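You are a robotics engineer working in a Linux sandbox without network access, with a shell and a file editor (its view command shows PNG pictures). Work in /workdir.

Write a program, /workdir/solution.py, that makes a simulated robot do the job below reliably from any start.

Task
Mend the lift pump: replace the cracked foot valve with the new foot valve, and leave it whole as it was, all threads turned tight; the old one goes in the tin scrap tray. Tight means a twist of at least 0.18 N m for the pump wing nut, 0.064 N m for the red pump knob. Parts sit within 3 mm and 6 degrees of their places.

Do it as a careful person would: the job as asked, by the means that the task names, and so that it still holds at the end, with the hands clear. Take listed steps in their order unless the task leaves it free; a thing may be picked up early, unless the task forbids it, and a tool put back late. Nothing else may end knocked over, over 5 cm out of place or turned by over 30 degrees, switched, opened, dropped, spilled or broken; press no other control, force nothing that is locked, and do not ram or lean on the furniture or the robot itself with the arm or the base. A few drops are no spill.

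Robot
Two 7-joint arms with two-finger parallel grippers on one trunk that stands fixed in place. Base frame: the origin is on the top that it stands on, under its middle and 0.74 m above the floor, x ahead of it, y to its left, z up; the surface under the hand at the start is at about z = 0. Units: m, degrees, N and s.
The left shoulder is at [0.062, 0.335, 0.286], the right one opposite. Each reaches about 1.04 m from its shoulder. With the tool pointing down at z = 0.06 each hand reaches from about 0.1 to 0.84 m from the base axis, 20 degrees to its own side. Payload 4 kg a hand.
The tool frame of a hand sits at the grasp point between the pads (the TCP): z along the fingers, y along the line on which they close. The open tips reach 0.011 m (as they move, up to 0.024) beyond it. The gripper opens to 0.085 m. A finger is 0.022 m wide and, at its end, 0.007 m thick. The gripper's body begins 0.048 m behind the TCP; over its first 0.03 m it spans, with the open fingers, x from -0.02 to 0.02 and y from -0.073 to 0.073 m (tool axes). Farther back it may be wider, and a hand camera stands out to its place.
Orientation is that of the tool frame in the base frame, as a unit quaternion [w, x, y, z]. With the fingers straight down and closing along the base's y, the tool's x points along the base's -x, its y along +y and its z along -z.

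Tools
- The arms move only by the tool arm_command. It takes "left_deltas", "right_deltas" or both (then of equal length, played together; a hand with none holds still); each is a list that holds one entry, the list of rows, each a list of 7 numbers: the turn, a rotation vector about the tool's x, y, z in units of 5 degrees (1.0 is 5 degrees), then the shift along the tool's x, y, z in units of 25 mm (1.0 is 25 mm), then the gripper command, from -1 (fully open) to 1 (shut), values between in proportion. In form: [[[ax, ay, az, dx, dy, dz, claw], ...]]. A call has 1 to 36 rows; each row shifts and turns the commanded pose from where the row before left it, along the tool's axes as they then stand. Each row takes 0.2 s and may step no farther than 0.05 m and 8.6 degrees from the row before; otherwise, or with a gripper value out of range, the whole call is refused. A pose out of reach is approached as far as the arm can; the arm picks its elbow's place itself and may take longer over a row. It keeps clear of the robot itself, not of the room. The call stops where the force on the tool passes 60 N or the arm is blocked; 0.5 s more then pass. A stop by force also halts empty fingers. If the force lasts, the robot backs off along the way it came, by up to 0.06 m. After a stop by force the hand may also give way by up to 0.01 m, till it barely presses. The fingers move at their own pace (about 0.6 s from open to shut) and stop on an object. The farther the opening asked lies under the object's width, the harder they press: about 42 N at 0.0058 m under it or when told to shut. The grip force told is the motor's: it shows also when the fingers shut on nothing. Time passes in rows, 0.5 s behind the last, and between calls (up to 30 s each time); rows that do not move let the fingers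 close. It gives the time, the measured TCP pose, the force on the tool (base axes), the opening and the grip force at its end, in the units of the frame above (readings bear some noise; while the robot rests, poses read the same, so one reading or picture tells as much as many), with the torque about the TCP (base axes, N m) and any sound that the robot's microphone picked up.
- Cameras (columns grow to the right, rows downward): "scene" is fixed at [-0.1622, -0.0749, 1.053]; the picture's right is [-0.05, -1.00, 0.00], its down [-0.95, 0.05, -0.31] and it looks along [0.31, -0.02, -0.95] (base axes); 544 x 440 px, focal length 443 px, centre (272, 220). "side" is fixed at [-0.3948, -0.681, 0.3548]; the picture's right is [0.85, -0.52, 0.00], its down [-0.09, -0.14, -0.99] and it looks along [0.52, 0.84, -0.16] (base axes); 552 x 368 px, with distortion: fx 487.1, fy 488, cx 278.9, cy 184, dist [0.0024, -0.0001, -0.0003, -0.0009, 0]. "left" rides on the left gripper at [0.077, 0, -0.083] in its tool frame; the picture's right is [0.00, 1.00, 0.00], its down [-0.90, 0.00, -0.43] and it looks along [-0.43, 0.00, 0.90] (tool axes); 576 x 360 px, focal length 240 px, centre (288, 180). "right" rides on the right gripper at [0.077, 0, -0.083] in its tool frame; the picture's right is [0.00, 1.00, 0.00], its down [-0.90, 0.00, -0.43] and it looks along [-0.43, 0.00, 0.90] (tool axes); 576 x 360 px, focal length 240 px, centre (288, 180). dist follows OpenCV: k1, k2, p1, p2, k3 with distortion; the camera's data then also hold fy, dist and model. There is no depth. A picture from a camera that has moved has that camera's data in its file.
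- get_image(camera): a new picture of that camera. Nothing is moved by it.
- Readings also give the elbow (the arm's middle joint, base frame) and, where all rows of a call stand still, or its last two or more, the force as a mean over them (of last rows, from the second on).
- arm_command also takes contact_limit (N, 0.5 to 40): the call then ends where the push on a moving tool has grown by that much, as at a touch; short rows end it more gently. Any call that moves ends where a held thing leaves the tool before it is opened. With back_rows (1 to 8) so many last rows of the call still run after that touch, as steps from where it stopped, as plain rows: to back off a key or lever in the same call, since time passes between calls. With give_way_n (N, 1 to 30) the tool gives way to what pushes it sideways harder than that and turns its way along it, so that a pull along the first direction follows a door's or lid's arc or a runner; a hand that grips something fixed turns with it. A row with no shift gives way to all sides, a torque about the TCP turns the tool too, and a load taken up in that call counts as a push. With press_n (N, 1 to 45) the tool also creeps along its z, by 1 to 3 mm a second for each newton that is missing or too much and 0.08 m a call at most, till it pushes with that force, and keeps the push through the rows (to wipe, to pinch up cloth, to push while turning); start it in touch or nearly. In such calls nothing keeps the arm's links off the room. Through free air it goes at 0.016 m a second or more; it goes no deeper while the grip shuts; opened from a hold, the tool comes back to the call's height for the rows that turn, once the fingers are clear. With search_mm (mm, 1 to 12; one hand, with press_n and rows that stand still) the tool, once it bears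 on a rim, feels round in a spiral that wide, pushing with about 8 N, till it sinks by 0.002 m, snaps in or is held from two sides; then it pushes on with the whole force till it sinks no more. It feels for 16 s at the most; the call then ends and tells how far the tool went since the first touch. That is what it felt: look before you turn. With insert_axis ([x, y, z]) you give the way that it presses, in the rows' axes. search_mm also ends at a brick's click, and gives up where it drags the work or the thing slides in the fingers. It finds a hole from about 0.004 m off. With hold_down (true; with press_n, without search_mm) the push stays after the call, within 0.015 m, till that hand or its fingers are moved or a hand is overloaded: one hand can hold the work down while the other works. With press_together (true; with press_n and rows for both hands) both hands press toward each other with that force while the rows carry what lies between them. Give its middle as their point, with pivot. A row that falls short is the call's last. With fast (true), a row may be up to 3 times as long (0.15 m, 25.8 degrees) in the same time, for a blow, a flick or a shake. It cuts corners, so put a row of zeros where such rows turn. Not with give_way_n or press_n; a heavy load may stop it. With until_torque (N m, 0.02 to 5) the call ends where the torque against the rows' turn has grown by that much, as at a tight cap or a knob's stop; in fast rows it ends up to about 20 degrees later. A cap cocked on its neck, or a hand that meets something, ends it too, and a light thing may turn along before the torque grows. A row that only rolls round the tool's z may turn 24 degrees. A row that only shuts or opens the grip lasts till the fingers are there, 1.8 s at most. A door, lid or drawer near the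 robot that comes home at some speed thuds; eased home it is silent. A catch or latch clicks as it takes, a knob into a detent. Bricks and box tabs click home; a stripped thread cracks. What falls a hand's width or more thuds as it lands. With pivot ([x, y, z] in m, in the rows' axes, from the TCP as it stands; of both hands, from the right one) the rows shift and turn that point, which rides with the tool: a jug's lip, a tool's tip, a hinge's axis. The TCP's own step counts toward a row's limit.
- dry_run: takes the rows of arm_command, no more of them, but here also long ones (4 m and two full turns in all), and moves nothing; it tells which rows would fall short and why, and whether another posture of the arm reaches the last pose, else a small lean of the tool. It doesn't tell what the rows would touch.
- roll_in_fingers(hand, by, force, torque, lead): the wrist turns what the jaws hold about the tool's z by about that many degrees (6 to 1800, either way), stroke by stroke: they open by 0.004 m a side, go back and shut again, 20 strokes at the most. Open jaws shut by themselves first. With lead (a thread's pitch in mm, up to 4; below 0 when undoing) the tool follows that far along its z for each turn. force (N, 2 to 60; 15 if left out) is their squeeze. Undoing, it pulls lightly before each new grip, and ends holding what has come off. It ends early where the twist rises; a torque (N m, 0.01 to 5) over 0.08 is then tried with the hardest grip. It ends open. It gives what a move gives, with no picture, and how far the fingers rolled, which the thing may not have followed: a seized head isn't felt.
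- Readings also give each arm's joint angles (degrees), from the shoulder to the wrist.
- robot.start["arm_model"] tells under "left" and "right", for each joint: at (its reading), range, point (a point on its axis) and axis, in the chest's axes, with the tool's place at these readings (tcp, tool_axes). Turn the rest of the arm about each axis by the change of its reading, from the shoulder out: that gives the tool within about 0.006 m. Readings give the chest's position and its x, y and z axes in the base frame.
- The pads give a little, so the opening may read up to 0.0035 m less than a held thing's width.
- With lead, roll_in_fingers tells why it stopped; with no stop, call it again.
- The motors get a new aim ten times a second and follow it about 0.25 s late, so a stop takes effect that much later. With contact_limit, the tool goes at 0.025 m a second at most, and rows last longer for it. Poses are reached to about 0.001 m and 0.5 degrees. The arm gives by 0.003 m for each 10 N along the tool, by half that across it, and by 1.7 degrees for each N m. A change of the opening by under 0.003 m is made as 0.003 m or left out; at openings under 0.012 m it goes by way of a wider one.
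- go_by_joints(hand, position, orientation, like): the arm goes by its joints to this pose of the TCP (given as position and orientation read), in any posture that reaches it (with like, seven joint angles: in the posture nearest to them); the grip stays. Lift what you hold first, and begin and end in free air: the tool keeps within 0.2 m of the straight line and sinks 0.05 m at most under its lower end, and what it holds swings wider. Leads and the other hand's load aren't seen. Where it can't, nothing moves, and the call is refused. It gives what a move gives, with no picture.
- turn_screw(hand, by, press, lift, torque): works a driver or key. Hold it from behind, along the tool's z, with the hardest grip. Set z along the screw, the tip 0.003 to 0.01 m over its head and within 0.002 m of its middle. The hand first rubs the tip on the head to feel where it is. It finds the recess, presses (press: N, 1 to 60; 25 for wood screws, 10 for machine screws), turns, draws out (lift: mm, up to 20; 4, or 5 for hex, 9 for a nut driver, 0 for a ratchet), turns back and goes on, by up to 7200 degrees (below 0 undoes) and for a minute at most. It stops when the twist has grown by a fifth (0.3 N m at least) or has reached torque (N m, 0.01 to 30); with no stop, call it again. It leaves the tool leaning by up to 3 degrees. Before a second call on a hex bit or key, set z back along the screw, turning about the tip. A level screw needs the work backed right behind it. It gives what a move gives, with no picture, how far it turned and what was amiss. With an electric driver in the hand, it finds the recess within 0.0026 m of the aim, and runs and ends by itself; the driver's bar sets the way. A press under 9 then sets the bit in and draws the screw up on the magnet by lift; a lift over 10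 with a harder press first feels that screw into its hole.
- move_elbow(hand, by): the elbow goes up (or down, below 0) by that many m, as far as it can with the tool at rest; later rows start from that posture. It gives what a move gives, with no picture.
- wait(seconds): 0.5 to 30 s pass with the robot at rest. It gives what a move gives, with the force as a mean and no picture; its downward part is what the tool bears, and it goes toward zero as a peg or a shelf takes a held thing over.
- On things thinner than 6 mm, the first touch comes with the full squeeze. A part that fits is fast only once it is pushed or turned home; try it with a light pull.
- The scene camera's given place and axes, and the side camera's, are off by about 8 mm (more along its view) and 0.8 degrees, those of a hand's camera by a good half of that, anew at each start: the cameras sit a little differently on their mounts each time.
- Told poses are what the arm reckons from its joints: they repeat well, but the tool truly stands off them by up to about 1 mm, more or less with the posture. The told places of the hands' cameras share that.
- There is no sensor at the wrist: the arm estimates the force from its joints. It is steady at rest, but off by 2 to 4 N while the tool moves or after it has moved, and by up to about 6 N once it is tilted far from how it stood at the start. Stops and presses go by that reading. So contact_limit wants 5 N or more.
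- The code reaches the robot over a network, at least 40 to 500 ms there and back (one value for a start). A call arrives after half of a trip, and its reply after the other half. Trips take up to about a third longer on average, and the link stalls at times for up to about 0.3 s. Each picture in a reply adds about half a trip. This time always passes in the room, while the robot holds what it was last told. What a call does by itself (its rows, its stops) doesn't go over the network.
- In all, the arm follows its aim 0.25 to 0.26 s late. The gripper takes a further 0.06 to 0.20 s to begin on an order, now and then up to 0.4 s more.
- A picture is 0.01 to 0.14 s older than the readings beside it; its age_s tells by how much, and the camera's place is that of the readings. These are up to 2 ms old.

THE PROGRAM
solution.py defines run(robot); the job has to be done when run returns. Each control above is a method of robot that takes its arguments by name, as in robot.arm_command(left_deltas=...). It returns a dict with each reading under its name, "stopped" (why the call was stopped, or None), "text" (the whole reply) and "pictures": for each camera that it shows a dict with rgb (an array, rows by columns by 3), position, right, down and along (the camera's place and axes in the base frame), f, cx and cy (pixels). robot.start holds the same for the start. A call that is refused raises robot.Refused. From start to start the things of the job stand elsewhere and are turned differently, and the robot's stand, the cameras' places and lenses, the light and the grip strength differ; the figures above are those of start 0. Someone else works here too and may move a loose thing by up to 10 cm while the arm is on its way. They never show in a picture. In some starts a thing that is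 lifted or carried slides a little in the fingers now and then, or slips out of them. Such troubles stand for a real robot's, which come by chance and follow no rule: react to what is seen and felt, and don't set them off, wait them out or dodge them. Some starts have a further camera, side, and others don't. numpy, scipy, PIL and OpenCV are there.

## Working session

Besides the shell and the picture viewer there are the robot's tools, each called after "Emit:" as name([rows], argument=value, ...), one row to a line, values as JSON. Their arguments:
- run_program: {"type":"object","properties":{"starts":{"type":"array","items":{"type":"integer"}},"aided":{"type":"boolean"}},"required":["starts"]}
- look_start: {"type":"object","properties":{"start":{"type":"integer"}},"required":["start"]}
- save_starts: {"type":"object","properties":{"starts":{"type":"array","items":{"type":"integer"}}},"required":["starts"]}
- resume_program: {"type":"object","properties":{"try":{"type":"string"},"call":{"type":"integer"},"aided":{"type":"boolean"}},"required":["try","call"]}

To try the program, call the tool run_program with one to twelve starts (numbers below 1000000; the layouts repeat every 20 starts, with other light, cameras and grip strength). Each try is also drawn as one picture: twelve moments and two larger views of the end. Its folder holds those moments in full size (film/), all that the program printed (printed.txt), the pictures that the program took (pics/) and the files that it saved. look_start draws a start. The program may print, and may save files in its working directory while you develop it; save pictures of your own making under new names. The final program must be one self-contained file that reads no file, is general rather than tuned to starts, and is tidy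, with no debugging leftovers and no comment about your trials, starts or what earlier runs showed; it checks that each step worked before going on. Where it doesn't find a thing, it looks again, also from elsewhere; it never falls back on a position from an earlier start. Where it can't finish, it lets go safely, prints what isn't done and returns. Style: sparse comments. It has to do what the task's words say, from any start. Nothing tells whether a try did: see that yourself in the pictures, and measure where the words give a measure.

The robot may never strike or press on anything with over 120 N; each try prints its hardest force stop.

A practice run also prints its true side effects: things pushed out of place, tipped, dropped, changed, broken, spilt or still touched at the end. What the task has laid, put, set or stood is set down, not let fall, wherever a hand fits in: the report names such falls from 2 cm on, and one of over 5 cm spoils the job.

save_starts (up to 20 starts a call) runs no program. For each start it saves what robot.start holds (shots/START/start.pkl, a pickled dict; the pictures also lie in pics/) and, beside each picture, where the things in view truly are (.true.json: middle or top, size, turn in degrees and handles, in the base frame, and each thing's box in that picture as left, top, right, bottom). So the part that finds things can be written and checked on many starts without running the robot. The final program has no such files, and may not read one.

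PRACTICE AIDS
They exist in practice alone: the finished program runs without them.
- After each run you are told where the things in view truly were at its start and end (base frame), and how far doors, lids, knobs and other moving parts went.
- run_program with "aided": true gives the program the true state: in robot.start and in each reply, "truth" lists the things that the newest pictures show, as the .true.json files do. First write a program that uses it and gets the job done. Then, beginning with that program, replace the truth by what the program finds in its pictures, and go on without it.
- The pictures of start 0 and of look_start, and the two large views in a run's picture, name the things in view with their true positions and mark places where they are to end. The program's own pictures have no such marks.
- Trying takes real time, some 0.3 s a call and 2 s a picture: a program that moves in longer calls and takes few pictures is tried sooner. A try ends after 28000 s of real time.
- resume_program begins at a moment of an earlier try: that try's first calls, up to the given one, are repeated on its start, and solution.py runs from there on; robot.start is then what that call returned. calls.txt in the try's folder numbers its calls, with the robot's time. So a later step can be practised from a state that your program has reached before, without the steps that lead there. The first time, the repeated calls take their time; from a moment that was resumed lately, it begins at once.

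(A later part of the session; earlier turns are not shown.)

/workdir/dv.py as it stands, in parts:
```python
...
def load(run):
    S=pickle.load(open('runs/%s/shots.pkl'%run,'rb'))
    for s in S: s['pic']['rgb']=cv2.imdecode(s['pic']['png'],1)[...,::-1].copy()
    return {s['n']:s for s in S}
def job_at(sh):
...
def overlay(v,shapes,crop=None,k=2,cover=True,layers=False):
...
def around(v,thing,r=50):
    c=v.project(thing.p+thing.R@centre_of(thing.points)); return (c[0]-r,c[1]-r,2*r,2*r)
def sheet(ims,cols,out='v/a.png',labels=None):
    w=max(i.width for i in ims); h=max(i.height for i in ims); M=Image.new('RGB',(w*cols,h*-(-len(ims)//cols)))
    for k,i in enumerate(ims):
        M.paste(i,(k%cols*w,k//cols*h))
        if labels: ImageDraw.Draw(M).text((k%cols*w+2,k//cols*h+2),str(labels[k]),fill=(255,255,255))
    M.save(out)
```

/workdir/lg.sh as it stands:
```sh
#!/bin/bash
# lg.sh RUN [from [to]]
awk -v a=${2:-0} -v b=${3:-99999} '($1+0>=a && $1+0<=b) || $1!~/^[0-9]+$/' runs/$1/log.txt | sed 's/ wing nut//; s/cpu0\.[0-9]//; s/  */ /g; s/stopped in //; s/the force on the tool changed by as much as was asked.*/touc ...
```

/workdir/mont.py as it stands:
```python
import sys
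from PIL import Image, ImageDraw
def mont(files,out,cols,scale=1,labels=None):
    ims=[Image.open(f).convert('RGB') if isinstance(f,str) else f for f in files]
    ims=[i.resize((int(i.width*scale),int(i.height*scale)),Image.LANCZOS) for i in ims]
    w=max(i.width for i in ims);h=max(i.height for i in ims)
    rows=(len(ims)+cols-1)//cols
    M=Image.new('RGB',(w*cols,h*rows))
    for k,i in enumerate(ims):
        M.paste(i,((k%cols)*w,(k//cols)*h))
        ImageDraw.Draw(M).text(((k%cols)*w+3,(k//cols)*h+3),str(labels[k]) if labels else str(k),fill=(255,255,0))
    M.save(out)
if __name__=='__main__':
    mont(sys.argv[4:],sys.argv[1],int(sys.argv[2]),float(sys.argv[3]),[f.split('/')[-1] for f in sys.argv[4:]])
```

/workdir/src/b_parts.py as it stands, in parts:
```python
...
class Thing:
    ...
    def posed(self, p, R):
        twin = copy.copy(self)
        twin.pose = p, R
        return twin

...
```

```bash
cd /workdir && cat dv.py; cat post.py | head -60; ls runs/050_start11 -la
```

```text
"""helpers for dev shots"""
import numpy as np, cv2, pickle, types, sys
from PIL import Image, ImageDraw
from mont import mont
exec(''.join(open('src/%s.py'%n).read() for n in ('a_base','b_parts','c_eyes','d_room','e_job')))
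class Rb:
    Refused=Exception
    start={s+k:v for s in('left','right') for k,v in(('_orientation',[1,0,0,0]),('_position',[0,0,0]),('_wrist_force',[0,0,0]),('_finger_gap',0),('_joint angles',[0]*7),('_elbow',[0,0,0]))}; start['stopped']=None
    def get_image(s,camera): return dict(pictures={camera:s.pic})
def load(run):
    S=pickle.load(open('runs/%s/shots.pkl'%run,'rb'))
    for s in S: s['pic']['rgb']=cv2.imdecode(s['pic']['png'],1)[...,::-1].copy()
    return {s['n']:s for s in S}
def job_at(sh):
    rb=Rb(); job=Job(rb); S=pickle.loads(sh['state'])
    for t,d in zip(job.room.things,S['things']):
        keep=t.shapes; t.__dict__.update(d)
        if not isinstance(t,Plunger): t.shapes=keep
    for a,d in zip(job.arms,S['arms']): a.__dict__.update(d,load=next((t for t in job.room.things if t.name==d['load']),None))
    by={a.side:a for a in job.arms}; job.eyes.mounts.update(S['mounts']); job.worker,job.active=by.get(S['worker']),by.get(S['active'])
    rb.pic=sh['pic']; v=job.eyes.look(by.get(sh['side'])); v.rgb=sh['pic']['rgb']
    return job,v
def overlay(v,shapes,crop=None,k=2,cover=True,layers=False):
    src=v.rgb
    if layers:
        c=v.colours; src=np.clip((c[...,0:1]*(0,200,0)+c[...,1:2]*(220,0,0)+c[...,2:3]*(230,200,0)+c[...,3:4]*(120,120,255)+v.glare[...,None]*(90,90,90)),0,255).astype(np.uint8)
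    im=cv2.resize(src,None,fx=k,fy=k,interpolation=cv2.INTER_CUBIC)
    for pts,c in list(shapes)+([(p,5) for p in v.cover] if cover else []):
        h=cv2.convexHull(np.round(np.clip(v.project(pts)*k-.5,-3e4,3e4)*8).astype(np.int32))
        cv2.polylines(im,[h],True,[(255,255,0),(0,255,255),(0,0,255),(255,0,255),(255,255,255),(255,0,0)][c],1,cv2.LINE_AA,3)
    if crop is not None: x,y,w,h=[int(c*k) for c in crop]; im=im[max(y,0):max(y,0)+h,max(x,0):max(x,0)+w]
    return Image.fromarray(im)
def around(v,thing,r=50):
    c=v.project(thing.p+thing.R@centre_of(thing.points)); return (c[0]-r,c[1]-r,2*r,2*r)
def sheet(ims,cols,out='v/a.png',labels=None):
    w=max(i.width for i in ims); h=max(i.height for i in ims); M=Image.new('RGB',(w*cols,h*-(-len(ims)//cols)))
    for k,i in enumerate(ims):
        M.paste(i,(k%cols*w,k//cols*h))
        if labels: ImageDraw.Draw(M).text((k%cols*w+2,k//cols*h+2),str(labels[k]),fill=(255,255,255))
    M.save(out)
"""post.py RUN from to: arm state at the pictures"""
import sys,pickle,numpy as np,mock
sys.modules['__main__'].__dict__.update({k:v for k,v in mock.S.__dict__.items() if isinstance(v,type)})
np.set_printoptions(precision=2,suppress=True)
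for q in pickle.load(open('runs/%s/shots.pkl'%sys.argv[1],'rb')):
    if int(sys.argv[2])<=q['n']<=int(sys.argv[3]):
        S=pickle.loads(q['state']); a=next(a for a in S['arms'] if a['side']==S['active'])
        print(q['n'],q['tag'][:22],a['side'][0],a['p'],'j',np.round(a['joints']).astype(int),'el',np.array(a['elbow']))
total 33636
drwxr-xr-x   2 agent agent     4096 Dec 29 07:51 .
drwxr-xr-x 199 agent agent     4096 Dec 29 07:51 ..
-rw-r--r--   1 agent agent    10626 Jan  1  1970 calls.txt
-rw-r--r--   1 agent agent  1528950 Jan  1  1970 film.png
-rw-r--r--   1 agent agent    28147 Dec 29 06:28 log.txt
-rw-r--r--   1 agent agent      395 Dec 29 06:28 printed.txt
-rw-r--r--   1 agent agent 32434408 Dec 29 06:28 shots.pkl
-rw-r--r--   1 agent agent   331930 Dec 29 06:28 snaps.pkl
-rw-r--r--   1 agent agent    84827 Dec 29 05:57 solution.py
```

```bash
cd /workdir && export OMP_NUM_THREADS=1 OPENBLAS_NUM_THREADS=1 && W=190 ./lg.sh 050_start11 157 232 | grep -v "^$" | head -70; cat > t53.py <<'E'
from dv import *
S=load('050_start11')
ns=[n for n in S if 157<=n<=215]
print([(n,S[n]['tag'],S[n]['side']) for n in ns])
ims=[]
for n in ns:
    job,v=job_at(S[n])
    t=job.old.posed(np.array([.353,-.002,0]),np.eye(3))
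    ims.append(overlay(v,[],around(v,t,35),k=4,cover=False))
    ims.append(overlay(v,[],around(v,t,35),k=4,cover=False,layers=True))
sheet(ims,6,labels=[n for n in ns for _ in (0,1)])
E
python3 t53.py
```

```text
159 272s match 0.55 of 7 cracked valve
159 272s match -0.38 of 1 cracked valve
168 284s match 0.69 of 6 cracked valve
168 284s match 0.69 of 6 cracked valve
168 284s match 0.69 of 3 cracked valve
168 284s match 0.69 of 1 cracked valve
168 284s study 1.0 cracked valve [352.4 -3.4 0. ] y-8 t0 ERR [-0.6 -1.4 -1. ] dy60.2 (true y112 t112) | r g84.8 F[ 0 -1 0] cpu1.9
168 284s hunt cracked valve [352.4 -3.4 0. ] y-8 t0 ERR [-0.6 -1.4 -1. ] dy60.2 (true y112 t112) | r g84.8 F[ 0 -1 0] cpu2.4
171 289s match 0.67 of 1 cracked valve
171 289s examine 1.0 cracked valve [352.8 -3. 0. ] y-8 t0 ERR [-0.2 -1. -1. ] dy60.2 (true y112 t112) | r g44.8 F[1 0 0] 
174 294s grip RAISED Retry the fingers missed the cracked valve
177 299s recover | r g43.2 F[ 1 -2 1] 
180 302s match 0.41 of 7 cracked valve
180 302s match -0.40 of 1 cracked valve
189 313s match 0.69 of 6 cracked valve
189 313s match 0.68 of 6 cracked valve
189 313s match 0.69 of 3 cracked valve
189 313s match 0.69 of 1 cracked valve
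189 313s match 0.69 of 1 cracked valve
189 313s study 1.0 cracked valve [351.6 -2.1 0. ] y-20 t0 ERR [-1.4 -1.1 -1. ] dy47.1 (true y113 t112) | r g85.2 F[2 0 0] cpu2.4
189 313s hunt cracked valve [351.6 -2.1 0. ] y-20 t0 ERR [-1.4 -1.1 -1. ] dy47.1 (true y113 t112) | r g85.2 F[2 0 0] cpu2.8
192 318s match 0.78 of 1 cracked valve
192 318s examine 1.0 cracked valve [354.5 -4.1 0. ] y-20 t0 ERR [ 1.5 -3.1 -1. ] dy47.1 (true y113 t112) | r g45.2 F[ 1 -2 0] 
195 323s grip RAISED Retry the fingers missed the cracked valve
198 327s recover | r g44.0 F[ 1 -1 0] 
201 330s match 0.79 of 7 cracked valve
201 330s match 0.01 of 1 cracked valve
210 341s match 0.69 of 6 cracked valve
210 341s match 0.69 of 6 cracked valve
210 341s match 0.69 of 3 cracked valve
210 341s match 0.69 of 1 cracked valve
210 341s match 0.70 of 1 cracked valve
210 341s study 1.0 cracked valve [351.7 -2.8 0. ] y-25 t0 ERR [-1.3 -0.8 -1. ] dy42.6 (true y112 t112) | r g84.8 F[ 1 0 -1] cpu2.6
210 341s hunt cracked valve [351.7 -2.8 0. ] y-25 t0 ERR [-1.3 -0.8 -1. ] dy42.6 (true y112 t112) | r g84.8 F[ 1 0 -1] cpu3.0
214 354s match 0.79 of 1 cracked valve
214 354s examine 1.0 cracked valve [355.5 -4. 0. ] y-25 t0 ERR [ 2.5 -2. -1. ] dy42.6 (true y112 t112) | r g44.8 F[ 2 -1 -2] 
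217 359s grip RAISED Retry the fingers missed the cracked valve
220 363s recover | r g42.4 F[ 2 1 -2] 
223 366s match 0.69 of 7 cracked valve
223 366s match 0.06 of 1 cracked valve
232 377s match 0.75 of 6 cracked valve
232 377s match 0.75 of 6 cracked valve
232 377s match 0.75 of 3 cracked valve
232 377s match 0.76 of 1 cracked valve
232 377s match 0.76 of 2 cracked valve
232 377s study 1.0 cracked valve [352.1 -2.7 0. ] y-90 t0 ERR [-0.9 -0.7 -1. ] dy-21.6 (true y112 t112) | r g85.2 F[ 1 0 -2] cpu2.7
232 377s hunt cracked valve [352.1 -2.7 0. ] y-90 t0 ERR [-0.9 -0.7 -1. ] dy-21.6 (true y112 t112) | r g85.2 F[ 1 0 -2] cpu3.0
[(159, 'hunt cracked valve', 'right'), (162, 'study cracked valve', 'right'), (165, 'study cracked valve', 'right'), (168, 'study cracked valve', 'right'), (171, 'examine cracked valve', 'right'), (180, 'hunt cracked valve', 'right'), (183, 'study cracked valve', 'right'), (186, 'study cracked valve', 'right'), (189, 'study cracked valve', 'right'), (192, 'examine cracked valve', 'right'), (201, 'hunt cracked valve', 'right'), (204, 'study cracked valve', 'right'), (207, 'study cracked valve', 'right'), (210, 'study cracked valve', 'right'), (214, 'examine cracked valve', 'right')]
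```

View /workdir/v/a.png

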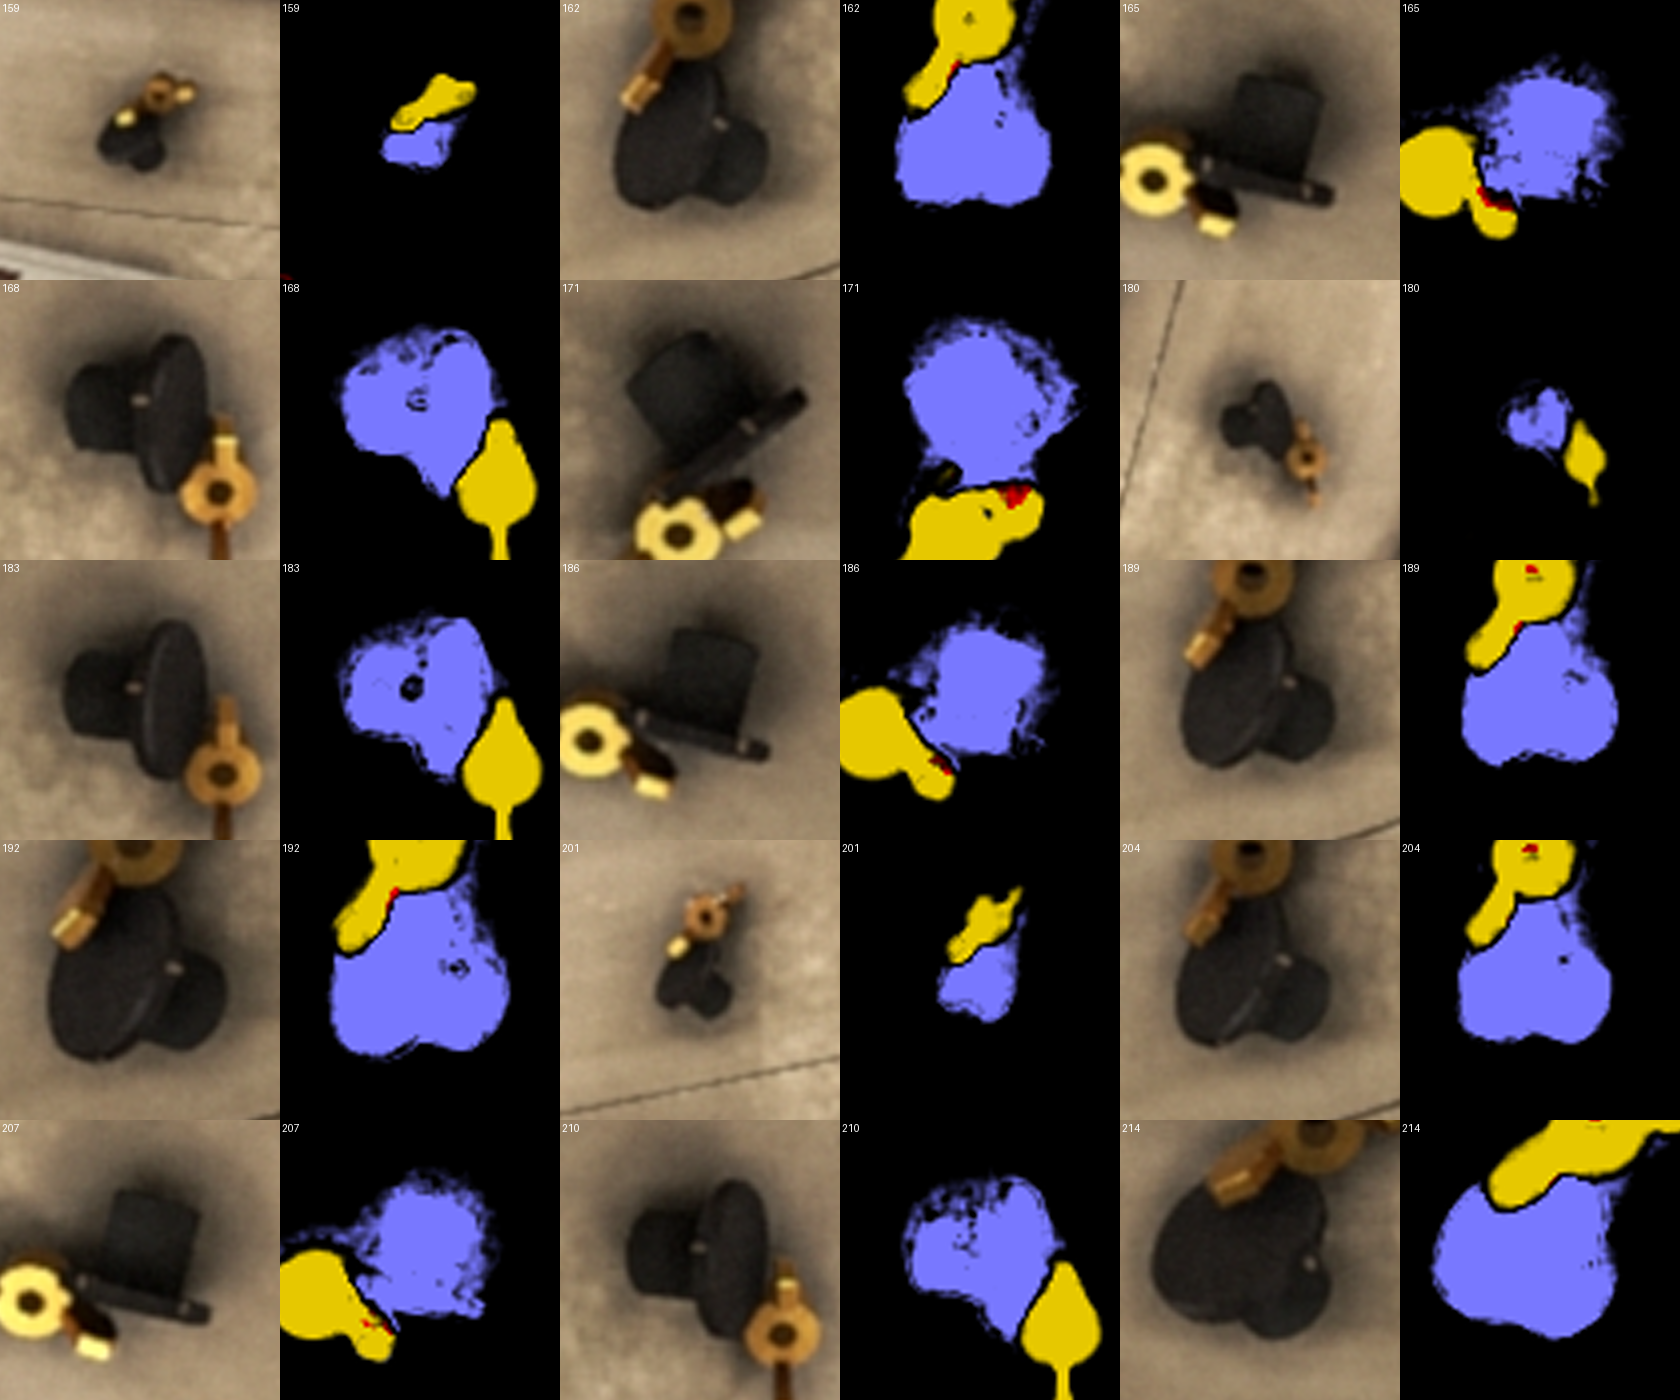

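```bash
cd /workdir && for r in 050_start13 050_start3; do echo "=== $r"; W=175 ./lg.sh $r | grep -E "TOPPLED|first|RAISED|== step|stop:" | grep -vE "match|hunt|pull|study 0" | awk '/TOPPLED first/{f=1} f' | head -75; done
```

```text
=== 050_start13
=== 050_start3
39 91s TOPPLED first [418. 58. 227.] 5 18
54 113s study 1.0 first [ 381.2 -153.3 5.4] y16 t90 ERR [ 0.7 0.7 -1.6] dy18.5 (true y177 t90) | l g84.8 F[ 0 1 -2] cpu2.2
57 119s examine 1.0 first [ 381.3 -153.5 5.4] y15 t90 ERR [ 0.6 0.5 -1.6] dy17.5 (true y177 t90) | l g56.0 F[ 1 0 -1] 
60 126s grip first [ 381.3 -153.5 5.4] y15 t90 ERR [ 0.6 0.5 -1.6] dy17.5 (true y177 t90) | l g14.4 F[-3 0 6] 
65 130s check_grip first [455. -19.6 41.9] y18 t102 ERR [ 0. 3.7 -12.3] dy52.2 (true y146 t103) | l g14.4 F[ 0 0 -1] 
67 134s stop: row 1 (left): touch
67 134s lower -0.0024 first [455.7 -18.4 8.9] y18 t102 ERR [ 0.8 4.8 -45.4] dy52.3 (true y146 t103) | l g14.4 F[0 0 0] 
69 137s release first [455.7 -18.4 0. ] y18 t0 ERR [ 0.7 15.6 -41. ] dy52.3 (true y146 t103) | l g34.0 F[ 0 0 -2] 
81 153s study 1.0 first [481.5 -15.3 5.5] y75 t93 ERR [ 0.5 0.6 -2. ] dy-18.8 (true y-86 t90) | l g85.2 F[ 0 0 -1] cpu2.5
81 153s == step 2 take_off second
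102 207s stop: row 1 (left): touch
105 210s == step 3 take_off plunger
118 230s stop: row 1 (left): touch
121 232s == step 4 take_off barrel
131 248s TOPPLED barrel [424. 84. 170.] 2 9
162 306s stop: row 1 (left): touch
179 330s == step 5 scrap
195 359s == step 6 seat new valve
208 380s stop: row 1 (left): touch
224 399s stop: row 1 (left): touch
227 402s == step 7 seat barrel
240 423s stop: row 1 (left): touch
242 429s stop: row 3 (left): it sank and bears again, or is held from two sides
245 431s == step 8 close
267 466s stop: row 1 (left): touch
268 467s press_cover 1.0 first [481.5 -15.3 5.5] y75 t93 ERR [-24.5 -29.4 -2. ] dy19.2 (true y-124 t105) | l g20.0 F[ 0 0 -1] 
271 473s stop: row 1 (left): touch
272 474s == step 9 fasten first
275 476s examine 0.0 first [481.5 -15.3 5.5] y75 t93 ERR [-24.5 -29.4 -2. ] dy19.2 (true y-124 t105) | l g56.0 F[-1 -1 0] 
287 495s study 1.0 first [509.2 22.4 5.9] y48 t96 ERR [ 1.1 1. -2.3] dy-7.7 (true y-124 t105) | l g84.8 F[ 0 0 -1] cpu2.4
290 501s examine 0.0 first [509.2 22.4 5.9] y48 t96 ERR [ 1.1 1. -2.3] dy-7.7 (true y-124 t105) | l g56.0 F[-1 3 -1] 
302 520s study 1.0 first [509.1 22.3 6.3] y47 t97 ERR [ 1.1 1. -2.1] dy-8.5 (true y-124 t105) | l g85.2 F[ 0 1 -1] cpu2.4
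305 529s examine 0.0 first [509.1 22.3 6.3] y47 t97 ERR [ 1.1 1. -2.1] dy-8.5 (true y-124 t105) | l g56.0 F[-1 3 -1] 
308 534s grip first [509.1 22.3 6.3] y47 t97 ERR [ 1.1 1. -2.1] dy-8.5 (true y-124 t105) | l g17.6 F[0 2 2] 
315 546s check_grip first [324.3 -35.9 55.8] y105 t44 ERR [ 5.5 -4.2 -1.3] dy10.4 (true y-85 t51) | l g17.2 F[ 4 4 -3] 
317 550s stop: row 1 (left): touch
317 550s lower -0.0003 first [324.3 -35.8 5.4] y106 t45 ERR [-60.5 -14.1 6.2] dy-33.5 (true y139 t90) | l g17.2 F[ 3 5 -1] 
319 553s release first [324.3 -35.8 0. ] y106 t0 ERR [-56.7 -20.8 4. ] dy-33.5 (true y139 t90) | l g34.8 F[ 3 6 -3] 
334 576s study 1.0 first [317.6 -33.6 3. ] y-83 t42 ERR [ 0.4 0.2 -1.8] dy6.6 (true y-90 t43) | l g85.2 F[ 1 0 -2] cpu2.6
334 576s stand_up first [317.6 -33.6 3. ] y-83 t42 ERR [ 0.4 0.2 -1.8] dy6.6 (true y-90 t43) | l g85.2 F[ 1 0 -2] cpu3.6
350 614s examine 1.0 first [315.4 -33.3 3. ] y-84 t42 ERR [-1.7 0.4 -1.8] dy6.3 (true y-90 t43) | r g56.4 F[ 0 -3 0] 
353 620s grip first [315.4 -33.3 3. ] y-84 t42 ERR [-1.7 0.4 -1.8] dy6.3 (true y-90 t43) | r g14.0 F[0 0 0] 
360 630s check_grip first [290.8 90.7 50.6] y162 t0 ERR [ 1.8 0.6 -0.4] dy-0.9 (true y163 t2) | r g14.0 F[1 0 0] 
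362 634s stop: row 1 (right): touch
362 634s lower -0.0005 first [291.2 90.2 -0.6] y161 t0 ERR [ 2.3 0.2 -51.6] dy-1.9 (true y163 t2) | r g14.0 F[1 0 3] 
364 637s release first [291.2 90.2 0. ] y161 t0 ERR [ 2.2 0.2 -51. ] dy-1.9 (true y163 t2) | r g34.0 F[2 1 1] 
379 660s study 1.0 first [289.2 90.7 0. ] y-18 t0 ERR [-0.8 0.7 0. ] dy-0.6 (true y163 t0) | r g85.2 F[ 1 -3 0] cpu2.0
379 660s stand_up first [289.2 90.7 0. ] y-18 t0 ERR [-0.8 0.7 0. ] dy-0.6 (true y163 t0) | r g85.2 F[ 1 -3 0] cpu3.3
386 682s examine 1.0 first [290. 90.7 0. ] y-17 t0 ERR [0. 0.7 0. ] dy0.4 (true y163 t0) | l g33.6 F[ 1 2 -2] 
389 688s grip first [290. 90.7 0. ] y-17 t0 ERR [0. 0.7 0. ] dy0.4 (true y163 t0) | l g14.8 F[ 0 -1 -1] 
393 693s stop: row 10 (left): the held thing left the tool
393 693s start_thread RAISED Retry the first slipped out
393 693s fasten RAISED Retry the first slipped out
408 714s study 1.0 first [313.4 87.8 0. ] y-175 t0 ERR [0.4 0.8 0. ] dy-0.7 (true y-174 t0) | l g85.2 F[ 0 1 -2] cpu2.3
411 725s examine 1.0 first [313.3 87.7 0. ] y-173 t0 ERR [0.3 0.7 0. ] dy0.6 (true y-174 t0) | l g34.4 F[ 0 1 -1] 
414 731s grip first [313.3 87.7 0. ] y-173 t0 ERR [0.3 0.7 0. ] dy0.6 (true y-174 t0) | l g14.8 F[ 0 1 -2] 
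419 740s check_grip first [400.6 90.9 171.8] y28 t0 ERR [ 0.6 0.8 -1.2] dy0.7 (true y27 t1) | l g14.8 F[ 0 0 -1] 
421 743s stop: row 1 (left): touch
421 743s lower -0.0004 first [399.6 91.2 147.6] y28 t0 ERR [ -0.4 1.3 -25.4] dy1.0 (true y27 t1) | l g14.8 F[ 0 1 -1] 
421 743s insert 1.0 first [399.6 91.2 147.6] y28 t0 ERR [ -0.4 1.3 -25.4] dy1.0 (true y27 t1) | l g14.8 F[ 0 1 -1] 
426 751s release first [399.5 90.3 148. ] y-42 t0 ERR [ -0.5 0.3 -25. ] dy-68.8 (true y27 t1) | l g33.6 F[ 1 0 -3] 
428 752s examine 1.0 first [398.8 91.2 148. ] y-47 t0 ERR [-0.2 1.2 0. ] dy-0.7 (true y-46 t0) | l g33.6 F[ 1 1 -1] 
428 752s start_thread first [399.3 91. 147.8] y-47 t0 ERR [ 0.3 1. -0.2] dy-0.7 (true y-46 t0) | l g33.6 F[ 1 1 -1] cpu3.4
428 752s fasten first [399.3 91. 147.8] y-47 t0 ERR [ 0.3 1. -0.2] dy-0.7 (true y-46 t0) | l g33.6 F[ 1 1 -1] cpu3.4
428 752s == step 10 fasten second
459 801s stop: row 1 (left): touch
489 849s stop: row 1 (left): touch
496 858s == step 11 <lambda>
```

```bash
cd /workdir && grep -n "TOPPLED" runs/050_start13/log.txt runs/050_start2/log.txt runs/050_start18/log.txt runs/049_start9/log.txt; W=175 ./lg.sh 050_start13 | grep -vE "match|hunt|pull|stop: row 1" | awk '/TOPPLED/{f=1} f' | head -130
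```

```text
runs/050_start13/log.txt:62:94 192s TOPPLED barrel [288.  -8. 134.] 4 18
runs/050_start13/log.txt:111:176 339s TOPPLED new valve [330. 129.  30.] 16 17
runs/050_start2/log.txt:25:38 80s TOPPLED first wing nut [211. -51. 212.] 0 8
runs/050_start2/log.txt:115:168 290s TOPPLED barrel [291. -86. 119.] 4 11
runs/050_start18/log.txt:26:38 85s TOPPLED first wing nut [238.  15. 227.] 3 13
runs/050_start18/log.txt:121:178 306s TOPPLED barrel [306. -48.  45.] 2 10
runs/049_start9/log.txt:72:107 191s TOPPLED barrel [253. -42. 155.] 3 9
runs/049_start9/log.txt:203:302 470s TOPPLED first wing nut [314.   1.  51.] 2 19
94 192s TOPPLED barrel [288. -8. 134.] 4 18
97 196s recover | r g82.3 F[ 0 -1 1] 
100 199s MOVED? leaflet [0.512, -0.072, 0.133] -84.0 0 [0.532, -0.072, 0.133] -87.0 0
109 213s study 1.0 barrel [308.2 67.4 25.7] y159 t90 ERR [ 0.6 -0.2 0. ] dy69.5 (true y89 t90) | r g85.1 F[1 0 0] cpu4.9
112 221s examine 1.0 barrel [306.9 66.8 25.7] y159 t90 ERR [-0.8 -0.8 0. ] dy69.6 (true y89 t90) | r g65.1 F[ 0 -2 0] 
115 227s grip barrel [306.9 66.8 25.7] y159 t90 ERR [-0.8 -0.8 0. ] dy69.6 (true y89 t90) | r g49.7 F[-1 0 0] 
118 231s check_grip barrel [307.7 66.9 145.8] y159 t94 ERR [-0.5 -0.5 -0.6] dy70.5 (true y89 t90) | r g49.7 F[-1 -1 -4] 
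121 237s check_grip barrel [ 363.7 -322.3 60.6] y87 t93 ERR [-0.8 -0.5 -1.1] dy72.1 (true y15 t90) | r g49.7 F[-1 0 -4] 
123 241s lower -0.0021 barrel [ 363.7 -322.8 28.7] y86 t94 ERR [ -1. -1. -33.7] dy70.7 (true y15 t90) | r g49.7 F[ 0 -1 -4] 
125 244s release barrel [ 363.7 -322.8 0. ] y86 t0 ERR [-10.9 35.8 -8. ] dy70.7 (true y15 t90) | r g75.2 F[ 0 0 -1] 
137 260s study 1.0 barrel [ 363.6 -322. 23.5] y88 t89 ERR [-0.7 -0.7 -0.8] dy72.8 (true y15 t90) | r g85.1 F[ 0 -1 0] cpu3.6
137 260s == step 5 scrap
140 270s examine 1.0 cracked valve [210.1 54.4 30. ] y-89 t0 ERR [ 0.1 -0.6 -0. ] dy0.6 (true y-90 t0) | r g45.3 F[ 0 -1 0] 
143 276s grip cracked valve [210.1 54.4 30. ] y-89 t0 ERR [ 0.1 -0.6 -0. ] dy0.6 (true y-90 t0) | r g17.7 F[0 0 0] 
148 282s check_grip cracked valve [257.5 278.6 102.1] y-90 t0 ERR [-1.6 0.6 -1.9] dy1.1 (true y-91 t0) | r g17.7 F[ 0 -1 -1] 
148 282s tray 0.77 [255. 278. 0.]
150 287s lower 0.0026 cracked valve [255.1 278.1 6.6] y-90 t0 ERR [ -3.9 0.1 -97.4] dy1.1 (true y-91 t0) | r g17.7 F[ 1 -1 1] 
152 290s release cracked valve [255.1 278.1 4. ] y-90 t0 ERR [ -3.9 0.1 -100. ] dy1.1 (true y-91 t0) | r g44.9 F[1 0 0] 
153 290s == step 6 seat new valve
169 325s examine 1.0 new valve [ 244. -302.7 -0. ] y-71 t0 ERR [ 1. 0.3 -0. ] dy26.0 (true y83 t0) | l g45.3 F[ 2 1 -2] 
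172 331s grip new valve [ 244. -302.7 -0. ] y-71 t0 ERR [ 1. 0.3 -0. ] dy26.0 (true y83 t0) | l g17.7 F[1 0 1] 
176 339s TOPPLED new valve [330. 129. 30.] 16 17
179 344s recover | l g49.7 F[0 0 2] 
182 348s MOVED? new foot valve [0.243, -0.303, 0.011] 83.0 0 [0.333, 0.136, 0.011] 118.0 0
192 364s study 1.0 new valve [333.5 136.2 0. ] y-61 t0 ERR [0.5 0.2 0. ] dy0.8 (true y118 t0) | l g85.1 F[2 0 0] cpu1.9
199 384s examine 1.0 new valve [332. 135.9 0. ] y-61 t0 ERR [-1. -0.1 0. ] dy0.8 (true y118 t0) | r g44.9 F[ 0 -1 0] 
202 390s grip new valve [332. 135.9 0. ] y-61 t0 ERR [-1. -0.1 0. ] dy0.8 (true y118 t0) | r g17.9 F[ 0 -1 0] 
207 396s check_grip new valve [209. 54.7 55.5] y-59 t0 ERR [-1. 0.7 -0.5] dy0.8 (true y120 t0) | r g17.9 F[ 1 -1 -1] 
209 399s lower -0.001 new valve [209.3 54.5 29. ] y-59 t0 ERR [ -0.6 0.4 -27. ] dy0.8 (true y120 t0) | r g17.9 F[ 0 -2 2] 
209 399s insert 1.0 new valve [209.3 54.5 29. ] y-59 t0 ERR [ -0.6 0.4 -27. ] dy0.8 (true y120 t0) | r g17.9 F[ 0 -2 2] 
211 401s release new valve [209.3 54.5 30. ] y-59 t0 ERR [ -0.7 0.5 -26. ] dy0.8 (true y120 t0) | r g45.5 F[ 0 0 -1] 
212 401s examine 1.0 new valve [210.1 53.9 30. ] y-59 t0 ERR [ 0.1 -0.1 -0. ] dy0.8 (true y120 t0) | r g45.5 F[ 0 0 -1] 
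212 401s == step 7 seat barrel
215 409s examine 1.0 barrel [ 363.2 -320.2 23.5] y88 t89 ERR [-1.1 1.2 -0.8] dy72.8 (true y15 t90) | r g65.5 F[-1 0 2] 
218 416s grip barrel [ 363.2 -320.2 23.5] y88 t89 ERR [-1.1 1.2 -0.8] dy72.8 (true y15 t90) | r g49.7 F[0 0 1] 
221 418s check_grip barrel [ 362.1 -321.1 117. ] y88 t88 ERR [-1.1 0.1 -1.9] dy72.6 (true y15 t90) | r g49.7 F[-1 -1 -4] 
227 428s check_grip barrel [ 374.5 -368.8 51.3] y73 t1 ERR [-0.9 -2.4 0.5] dy1.2 (true y72 t3) | r g49.7 F[ 0 -2 -8] 
229 432s lower 0.0012 barrel [ 374.6 -366.1 1.2] y72 t0 ERR [ -0.9 -1. -49.7] dy0.3 (true y72 t3) | r g49.7 F[-1 -1 -7] 
231 434s release barrel [ 374.6 -366.1 0. ] y72 t0 ERR [ -0.8 -1. -51. ] dy0.3 (true y72 t3) | r g75.2 F[ 0 -3 -3] 
245 454s study 1.0 barrel [ 374.1 -360. -0. ] y72 t0 ERR [-0.4 -0.1 -0. ] dy0.0 (true y72 t0) | r g85.1 F[ 0 -1 0] cpu3.0
245 454s stand_up barrel [ 374.1 -360. -0. ] y72 t0 ERR [-0.4 -0.1 -0. ] dy0.0 (true y72 t0) | r g85.1 F[ 0 -1 0] cpu4.2
248 463s examine 1.0 barrel [ 374.1 -360.2 -0. ] y72 t0 ERR [-0.3 -0. -0. ] dy0.5 (true y72 t0) | r g75.2 F[ 0 -1 0] 
251 469s grip barrel [ 374.1 -360.2 -0. ] y72 t0 ERR [-0.3 -0. -0. ] dy0.5 (true y72 t0) | r g49.9 F[ 0 -1 0] 
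256 478s check_grip barrel [209.7 53.9 74.2] y-88 t0 ERR [0.1 0.5 0.1] dy2.7 (true y-91 t0) | r g49.9 F[ 1 -1 -5] 
258 482s lower 0.0058 barrel [209.7 53.5 35.8] y-89 t0 ERR [ 0.3 0.4 -38.1] dy1.7 (true y-91 t0) | r g49.9 F[ 0 0 -4] 
259 483s insert 1.0 barrel [209.5 54.9 29.6] y-89 t0 ERR [ 0.1 1.7 -44.3] dy1.6 (true y-91 t0) | r g49.9 F[-1 1 4] 
261 486s release barrel [209.5 54.9 30. ] y-89 t0 ERR [ 0. 1.7 -44. ] dy1.6 (true y-91 t0) | r g75.7 F[ 0 0 -1] 
262 486s examine 1.0 barrel [209.7 53.4 30. ] y-91 t0 ERR [-0.8 -0.4 0. ] dy1.4 (true y-92 t0) | r g75.7 F[ 0 0 -1] 
262 486s == step 8 close
265 492s examine 1.0 plunger [ 300.4 -140.9 0. ] y-120 t0 ERR [-0.6 -0.9 0. ] dy0.7 (true y-121 t0) | r g65.5 F[ 0 -2 -1] 
268 498s grip plunger [ 300.4 -140.9 0. ] y-120 t0 ERR [-0.6 -0.9 0. ] dy0.7 (true y-121 t0) | r g37.5 F[-1 -1 -1] 
273 504s check_grip plunger [210.1 54.2 139.2] y-90 t0 ERR [ 0.1 -0.7 -0.8] dy0.3 (true y-90 t0) | r g37.5 F[-2 0 -4] 
275 509s lower -0.0049 plunger [209.6 53.8 80.1] y-89 t0 ERR [ -0.4 -1.1 -59.9] dy0.9 (true y-90 t0) | r g37.5 F[ 0 -1 -1] 
275 509s insert 1.0 plunger [209.6 53.8 80.1] y-89 t0 ERR [ -0.4 -1.1 -59.9] dy0.9 (true y-90 t0) | r g37.5 F[ 0 -1 -1] 
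276 509s cover_is_down 1.0 plunger [209.6 53.8 80.1] y-89 t0 ERR [ 0.6 -0.1 -0.9] dy0.9 (true y-90 t0) | r g37.5 F[ 0 -1 -1] 
278 512s lower -0.0009 plunger [209.8 53.5 51.2] y-89 t0 ERR [ 0.6 0. -29.8] dy0.9 (true y-90 t0) | r g37.5 F[-1 -3 9] 
280 514s release plunger [209.8 53.5 52. ] y-89 t0 ERR [ 0.8 -0.5 -29. ] dy0.9 (true y-90 t0) | r g65.1 F[0 0 0] 
281 514s examine 1.0 plunger [209.3 53.3 52. ] y-89 t0 ERR [-0.7 -0.7 0. ] dy0.8 (true y-90 t0) | r g65.1 F[0 0 0] 
285 522s press_cover 1.0 first [329.2 52.9 -0. ] y-136 t0 ERR [ 6.2 -42.1 4. ] dy70.6 (true y153 t90) | r g19.6 F[ 0 0 -1] 
289 529s press_cover 1.0 second [329.8 -21.1 0. ] y-136 t0 ERR [-1.2 8.9 4. ] dy69.1 (true y155 t117) | r g19.6 F[ 1 -2 -1] 
289 529s == step 9 fasten first
292 532s examine 0.0 first [329.2 52.9 -0. ] y-136 t0 ERR [ 6.2 -42.1 4. ] dy70.6 (true y153 t90) | r g33.6 F[ 0 -1 1] 
305 553s study 1.0 first [318.2 84.6 6.8] y137 t92 ERR [ 0.1 -0.5 -0.6] dy-15.7 (true y153 t90) | r g85.1 F[ 0 -1 0] cpu2.5
308 560s examine 1.0 first [318.4 84. 6.8] y139 t92 ERR [-0. -1. -0.6] dy-14.4 (true y153 t90) | r g55.9 F[-1 -2 -1] 
311 566s grip first [318.4 84. 6.8] y139 t92 ERR [-0. -1. -0.6] dy-14.4 (true y153 t90) | r g12.9 F[0 1 3] 
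318 576s check_grip first [370. 189.4 48.9] y70 t2 ERR [ 2.4 -7.7 3.9] dy16.2 (true y54 t65) | r g12.9 F[-1 -1 -1] 
320 580s lower 0.0033 first [373.6 189.2 3.6] y73 t2 ERR [ 5.9 -7.8 -41.4] dy19.0 (true y54 t65) | r g12.9 F[-1 -1 0] 
322 583s release first [373.6 189.2 0. ] y73 t0 ERR [ 5.6 -7.8 -45. ] dy19.0 (true y54 t65) | r g34.5 F[-1 -1 -2] 
337 607s study 1.0 first [369.7 193. 10. ] y-136 t117 ERR [-1.1 0.1 -2.1] dy1.4 (true y43 t117) | r g85.1 F[ 0 -1 0] cpu2.3
337 607s stand_up first [369.7 193. 10. ] y-136 t117 ERR [-1.1 0.1 -2.1] dy1.4 (true y43 t117) | r g85.1 F[ 0 -1 0] cpu3.4
340 613s examine 1.0 first [370.6 191.5 10. ] y-137 t117 ERR [-0. -1.3 -2.1] dy0.4 (true y43 t117) | r g56.4 F[ 0 -1 -1] 
343 620s grip first [370.6 191.5 10. ] y-137 t117 ERR [-0. -1.3 -2.1] dy0.4 (true y43 t117) | r g11.3 F[-2 -1 5] 
344 621s start_thread RAISED Retry the first slipped out
344 621s fasten RAISED Retry the first slipped out
347 625s recover | r g12.0 F[ 0 -1 0] 
359 642s study 1.0 first [381. 176.4 6.9] y-83 t92 ERR [-0.9 -0.2 -0.5] dy-17.9 (true y115 t90) | r g85.1 F[ 0 -1 0] cpu2.2
362 653s examine 1.0 first [381.5 177.1 6.9] y-81 t92 ERR [-0.3 0.1 -0.5] dy-16.3 (true y115 t90) | r g56.4 F[0 0 0] 
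365 660s grip first [381.5 177.1 6.9] y-81 t92 ERR [-0.3 0.1 -0.5] dy-16.3 (true y115 t90) | r g18.4 F[-2 -2 10] 
372 675s check_grip first [371.6 189.1 52.2] y72 t15 ERR [ 6.5 -2.9 -2.2] dy26.0 (true y-134 t39) | r g18.4 F[-2 -2 -2] 
374 678s lower -0.0024 first [ 3.721e+02 1.891e+02 -2.000e-01] y72 t15 ERR [ 7. -2.9 -54.6] dy25.9 (true y-134 t39) | r g18.4 F[-2 -3 4] 
376 681s release first [372.1 189.1 0. ] y72 t0 ERR [ 4.1 -2.9 -54. ] dy25.9 (true y-134 t39) | r g36.1 F[-2 -3 -1] 
391 706s study 1.0 first [367. 186.2 2.6] y-125 t43 ERR [-1. -0.6 -2.2] dy7.6 (true y-133 t43) | r g85.1 F[0 0 0] cpu2.1
391 706s stand_up first [367. 186.2 2.6] y-125 t43 ERR [-1. -0.6 -2.2] dy7.6 (true y-133 t43) | r g85.1 F[0 0 0] cpu3.3
394 712s examine 1.0 first [367.1 186.8 2.6] y-126 t43 ERR [-0.8 -0. -2.2] dy6.9 (true y-133 t43) | r g56.4 F[-1 -2 -1] 
397 718s grip first [367.1 186.8 2.6] y-126 t43 ERR [-0.8 -0. -2.2] dy6.9 (true y-133 t43) | r g14.5 F[-1 -1 0] 
404 730s check_grip first [ 284. -125.2 50. ] y145 t0 ERR [ 2. -0.2 -1. ] dy-3.2 (true y148 t2) | r g14.5 F[ 0 -1 -2] 
406 733s lower 0.0375 first [ 284.3 -126.5 37.5] y145 t0 ERR [ 2.3 -1.4 -13.5] dy-3.2 (true y148 t2) | r g14.5 F[ 1 -2 1] 
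408 735s release first [ 284.3 -126.5 0. ] y145 t0 ERR [ 2.3 -1.5 -51. ] dy-3.2 (true y148 t2) | r g34.0 F[ 0 -1 -2] 
423 758s study 1.0 first [ 286.9 -110.9 6.3] y146 t89 ERR [-0.1 -0.3 -0.5] dy-17.2 (true y163 t90) | r g85.1 F[-1 1 0] cpu2.4
423 758s stand_up first [ 286.9 -110.9 6.3] y146 t89 ERR [-0.1 -0.3 -0.5] dy-17.2 (true y163 t90) | r g85.1 F[-1 1 0] cpu3.6
426 765s examine 1.0 first [ 287.1 -111.8 6.3] y148 t89 ERR [-0.4 -1.1 -0.5] dy-14.7 (true y163 t90) | r g56.4 F[ 0 0 -2] 
429 771s grip RAISED Retry the fingers missed the first
429 771s start_thread RAISED Retry the fingers missed the first
429 771s fasten RAISED Retry the fingers missed the first
432 775s recover | r g12.0 F[ 0 0 -2] 
444 792s study 1.0 first [ 283. -125.6 7.5] y135 t94 ERR [-0.1 0.2 -0.3] dy-19.1 (true y154 t90) | r g85.1 F[ 0 -2 0] cpu2.4
447 800s examine 1.0 first [ 283.4 -126.2 7.5] y138 t94 ERR [-0.2 -0.2 -0.3] dy-15.8 (true y154 t90) | r g56.4 F[ 0 -1 -1] 
450 806s grip first [ 283.4 -126.2 7.5] y138 t94 ERR [-0.2 -0.2 -0.3] dy-15.8 (true y154 t90) | r g10.3 F[4 1 9] 
457 817s check_grip first [373.3 187.1 51.6] y71 t11 ERR [ 4.1 0.1 18.4] dy73.9 (true y-3 t133) | r g3.9 F[ 0 -2 -2] 
459 820s lower 0.0253 first [373.4 187.1 26.9] y71 t11 ERR [ 4.1 0. -6.3] dy73.8 (true y-3 t133) | r g3.9 F[-1 -2 0] 
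461 823s release first [373.4 187.1 0. ] y71 t0 ERR [ 3.4 -1.9 -33. ] dy73.8 (true y-3 t133) | r g34.0 F[ 0 -2 -1] 
476 847s study 1.0 first [356.3 187. 21.4] y-133 t179 | r g85.1 F[ 0 -1 0] cpu2.3
476 847s stand_up first [356.3 187. 21.4] y-133 t179 | r g85.1 F[ 0 -1 0] cpu3.5
483 867s examine 1.0 first [357.1 187.6 21.4] y-131 t179 | l g56.4 F[2 3 3] 
486 873s grip first [357.1 187.6 21.4] y-131 t179 | l g14.0 F[1 1 2] 
493 884s check_grip first [ 276.6 -128.7 65.4] y-147 t78 ERR [ 2.9 0.1 -0.3] dy-43.7 (true y-103 t79) | l g14.0 F[4 0 0] 
495 888s lower 0.0003 first [ 274.2 -128.5 14.7] y-142 t77 ERR [ 0.6 0.2 -50.9] dy-39.0 (true y-103 t79) | l g14.0 F[2 2 2] 
497 890s release first [ 274.2 -128.5 0. ] y-142 t0 ERR [ -9.8 -2.5 -57. ] dy-39.0 (true y-103 t79) | l g34.0 F[ 4 1 -1] 
513 915s study 1.0 first [ 265.8 -133.5 0. ] y-128 t0 ERR [0.8 0.5 0. ] dy-0.4 (true y-128 t0) | l g85.1 F[0 1 1] cpu2.3
513 915s stand_up first [ 265.8 -133.5 0. ] y-128 t0 ERR [0.8 0.5 0. ] dy-0.4 (true y-128 t0) | l g85.1 F[0 1 1] cpu3.4
520 936s examine 1.0 first [ 264.7 -134.7 0. ] y-128 t0 ERR [-0.3 -0.7 0. ] dy-0.1 (true y-128 t0) | r g34.5 F[-1 0 -1] 
523 942s grip first [ 264.7 -134.7 0. ] y-128 t0 ERR [-0.3 -0.7 0. ] dy-0.1 (true y-128 t0) | r g14.7 F[ 0 -2 -1] 
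528 948s check_grip first [209.9 -0.7 171.8] y-61 t0 ERR [-0.1 0.2 -0.2] dy1.0 (true y-62 t0) | r g14.7 F[ 1 -1 0] 
530 951s lower -0.0003 first [210. -1.6 147.8] y-61 t0 ERR [ 0. -0.7 -24.2] dy0.9 (true y-62 t0) | r g14.7 F[ 1 -2 -1] 
530 951s insert 1.0 first [210. -1.6 147.8] y-61 t0 ERR [ 0. -0.7 -24.2] dy0.9 (true y-62 t0) | r g14.7 F[ 1 -2 -1] 
535 958s release first [209.3 -1.7 148. ] y-131 t0 ERR [ -0.7 -0.7 -24. ] dy-69.1 (true y-62 t0) | r g33.6 F[-1 0 -1] 
537 959s examine 1.0 first [209.4 -1.6 148. ] y-124 t0 ERR [-0.6 -0.6 0. ] dy0.9 (true y-125 t0) | r g33.6 F[ 0 -1 0] 
537 959s start_thread first [209.8 -1.7 147.8] y-124 t0 ERR [-0.2 -0.7 -0.2] dy0.9 (true y-125 t0) | r g33.6 F[ 0 -1 0] cpu10.8
537 959s fasten first [209.8 -1.7 147.8] y-124 t0 ERR [-0.2 -0.7 -0.2] dy0.9 (true y-125 t0) | r g33.6 F[ 0 -1 0] cpu10.8
537 959s == step 10 fasten second
540 963s examine 1.0 second [332.6 -28.2 0. ] y157 t0 ERR [1.6 1.8 4. ] dy1.9 (true y155 t117) | r g33.6 F[-1 -1 0] 
543 967s examine 0.0 second [332.6 -28.2 0. ] y157 t0 ERR [1.6 1.8 4. ] dy1.9 (true y155 t117) | r g33.6 F[ 0 -1 -1] 
555 984s study 1.0 second [334.6 -22.6 10.1] y-29 t116 ERR [-0.8 -1.4 -1.8] dy-4.0 (true y155 t117) | r g85.1 F[ 0 -2 -1] cpu2.3
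562 1005s examine 1.0 second [335.4 -21.2 10.1] y-27 t116 ERR [ 0.3 -0.1 -1.8] dy-2.5 (true y155 t117) | l g56.4 F[2 1 3] 
565 1011s grip RAISED Retry the fingers missed the second
565 1011s start_thread RAISED Retry the fingers missed the second
565 1011s fasten RAISED Retry the fingers missed the second
568 1016s recover | l g12.0 F[0 0 1] 
580 1033s study 1.0 second [343.4 -10.9 5.8] y-69 t95 ERR [ 0.9 0.1 -2.1] dy-18.9 (true y130 t90) | l g85.1 F[0 1 2] cpu2.5
583 1043s examine 1.0 second [344. -9. 5.8] y-66 t95 ERR [ 1.8 1.6 -2.1] dy-16.3 (true y130 t90) | l g56.4 F[2 1 2] 
```

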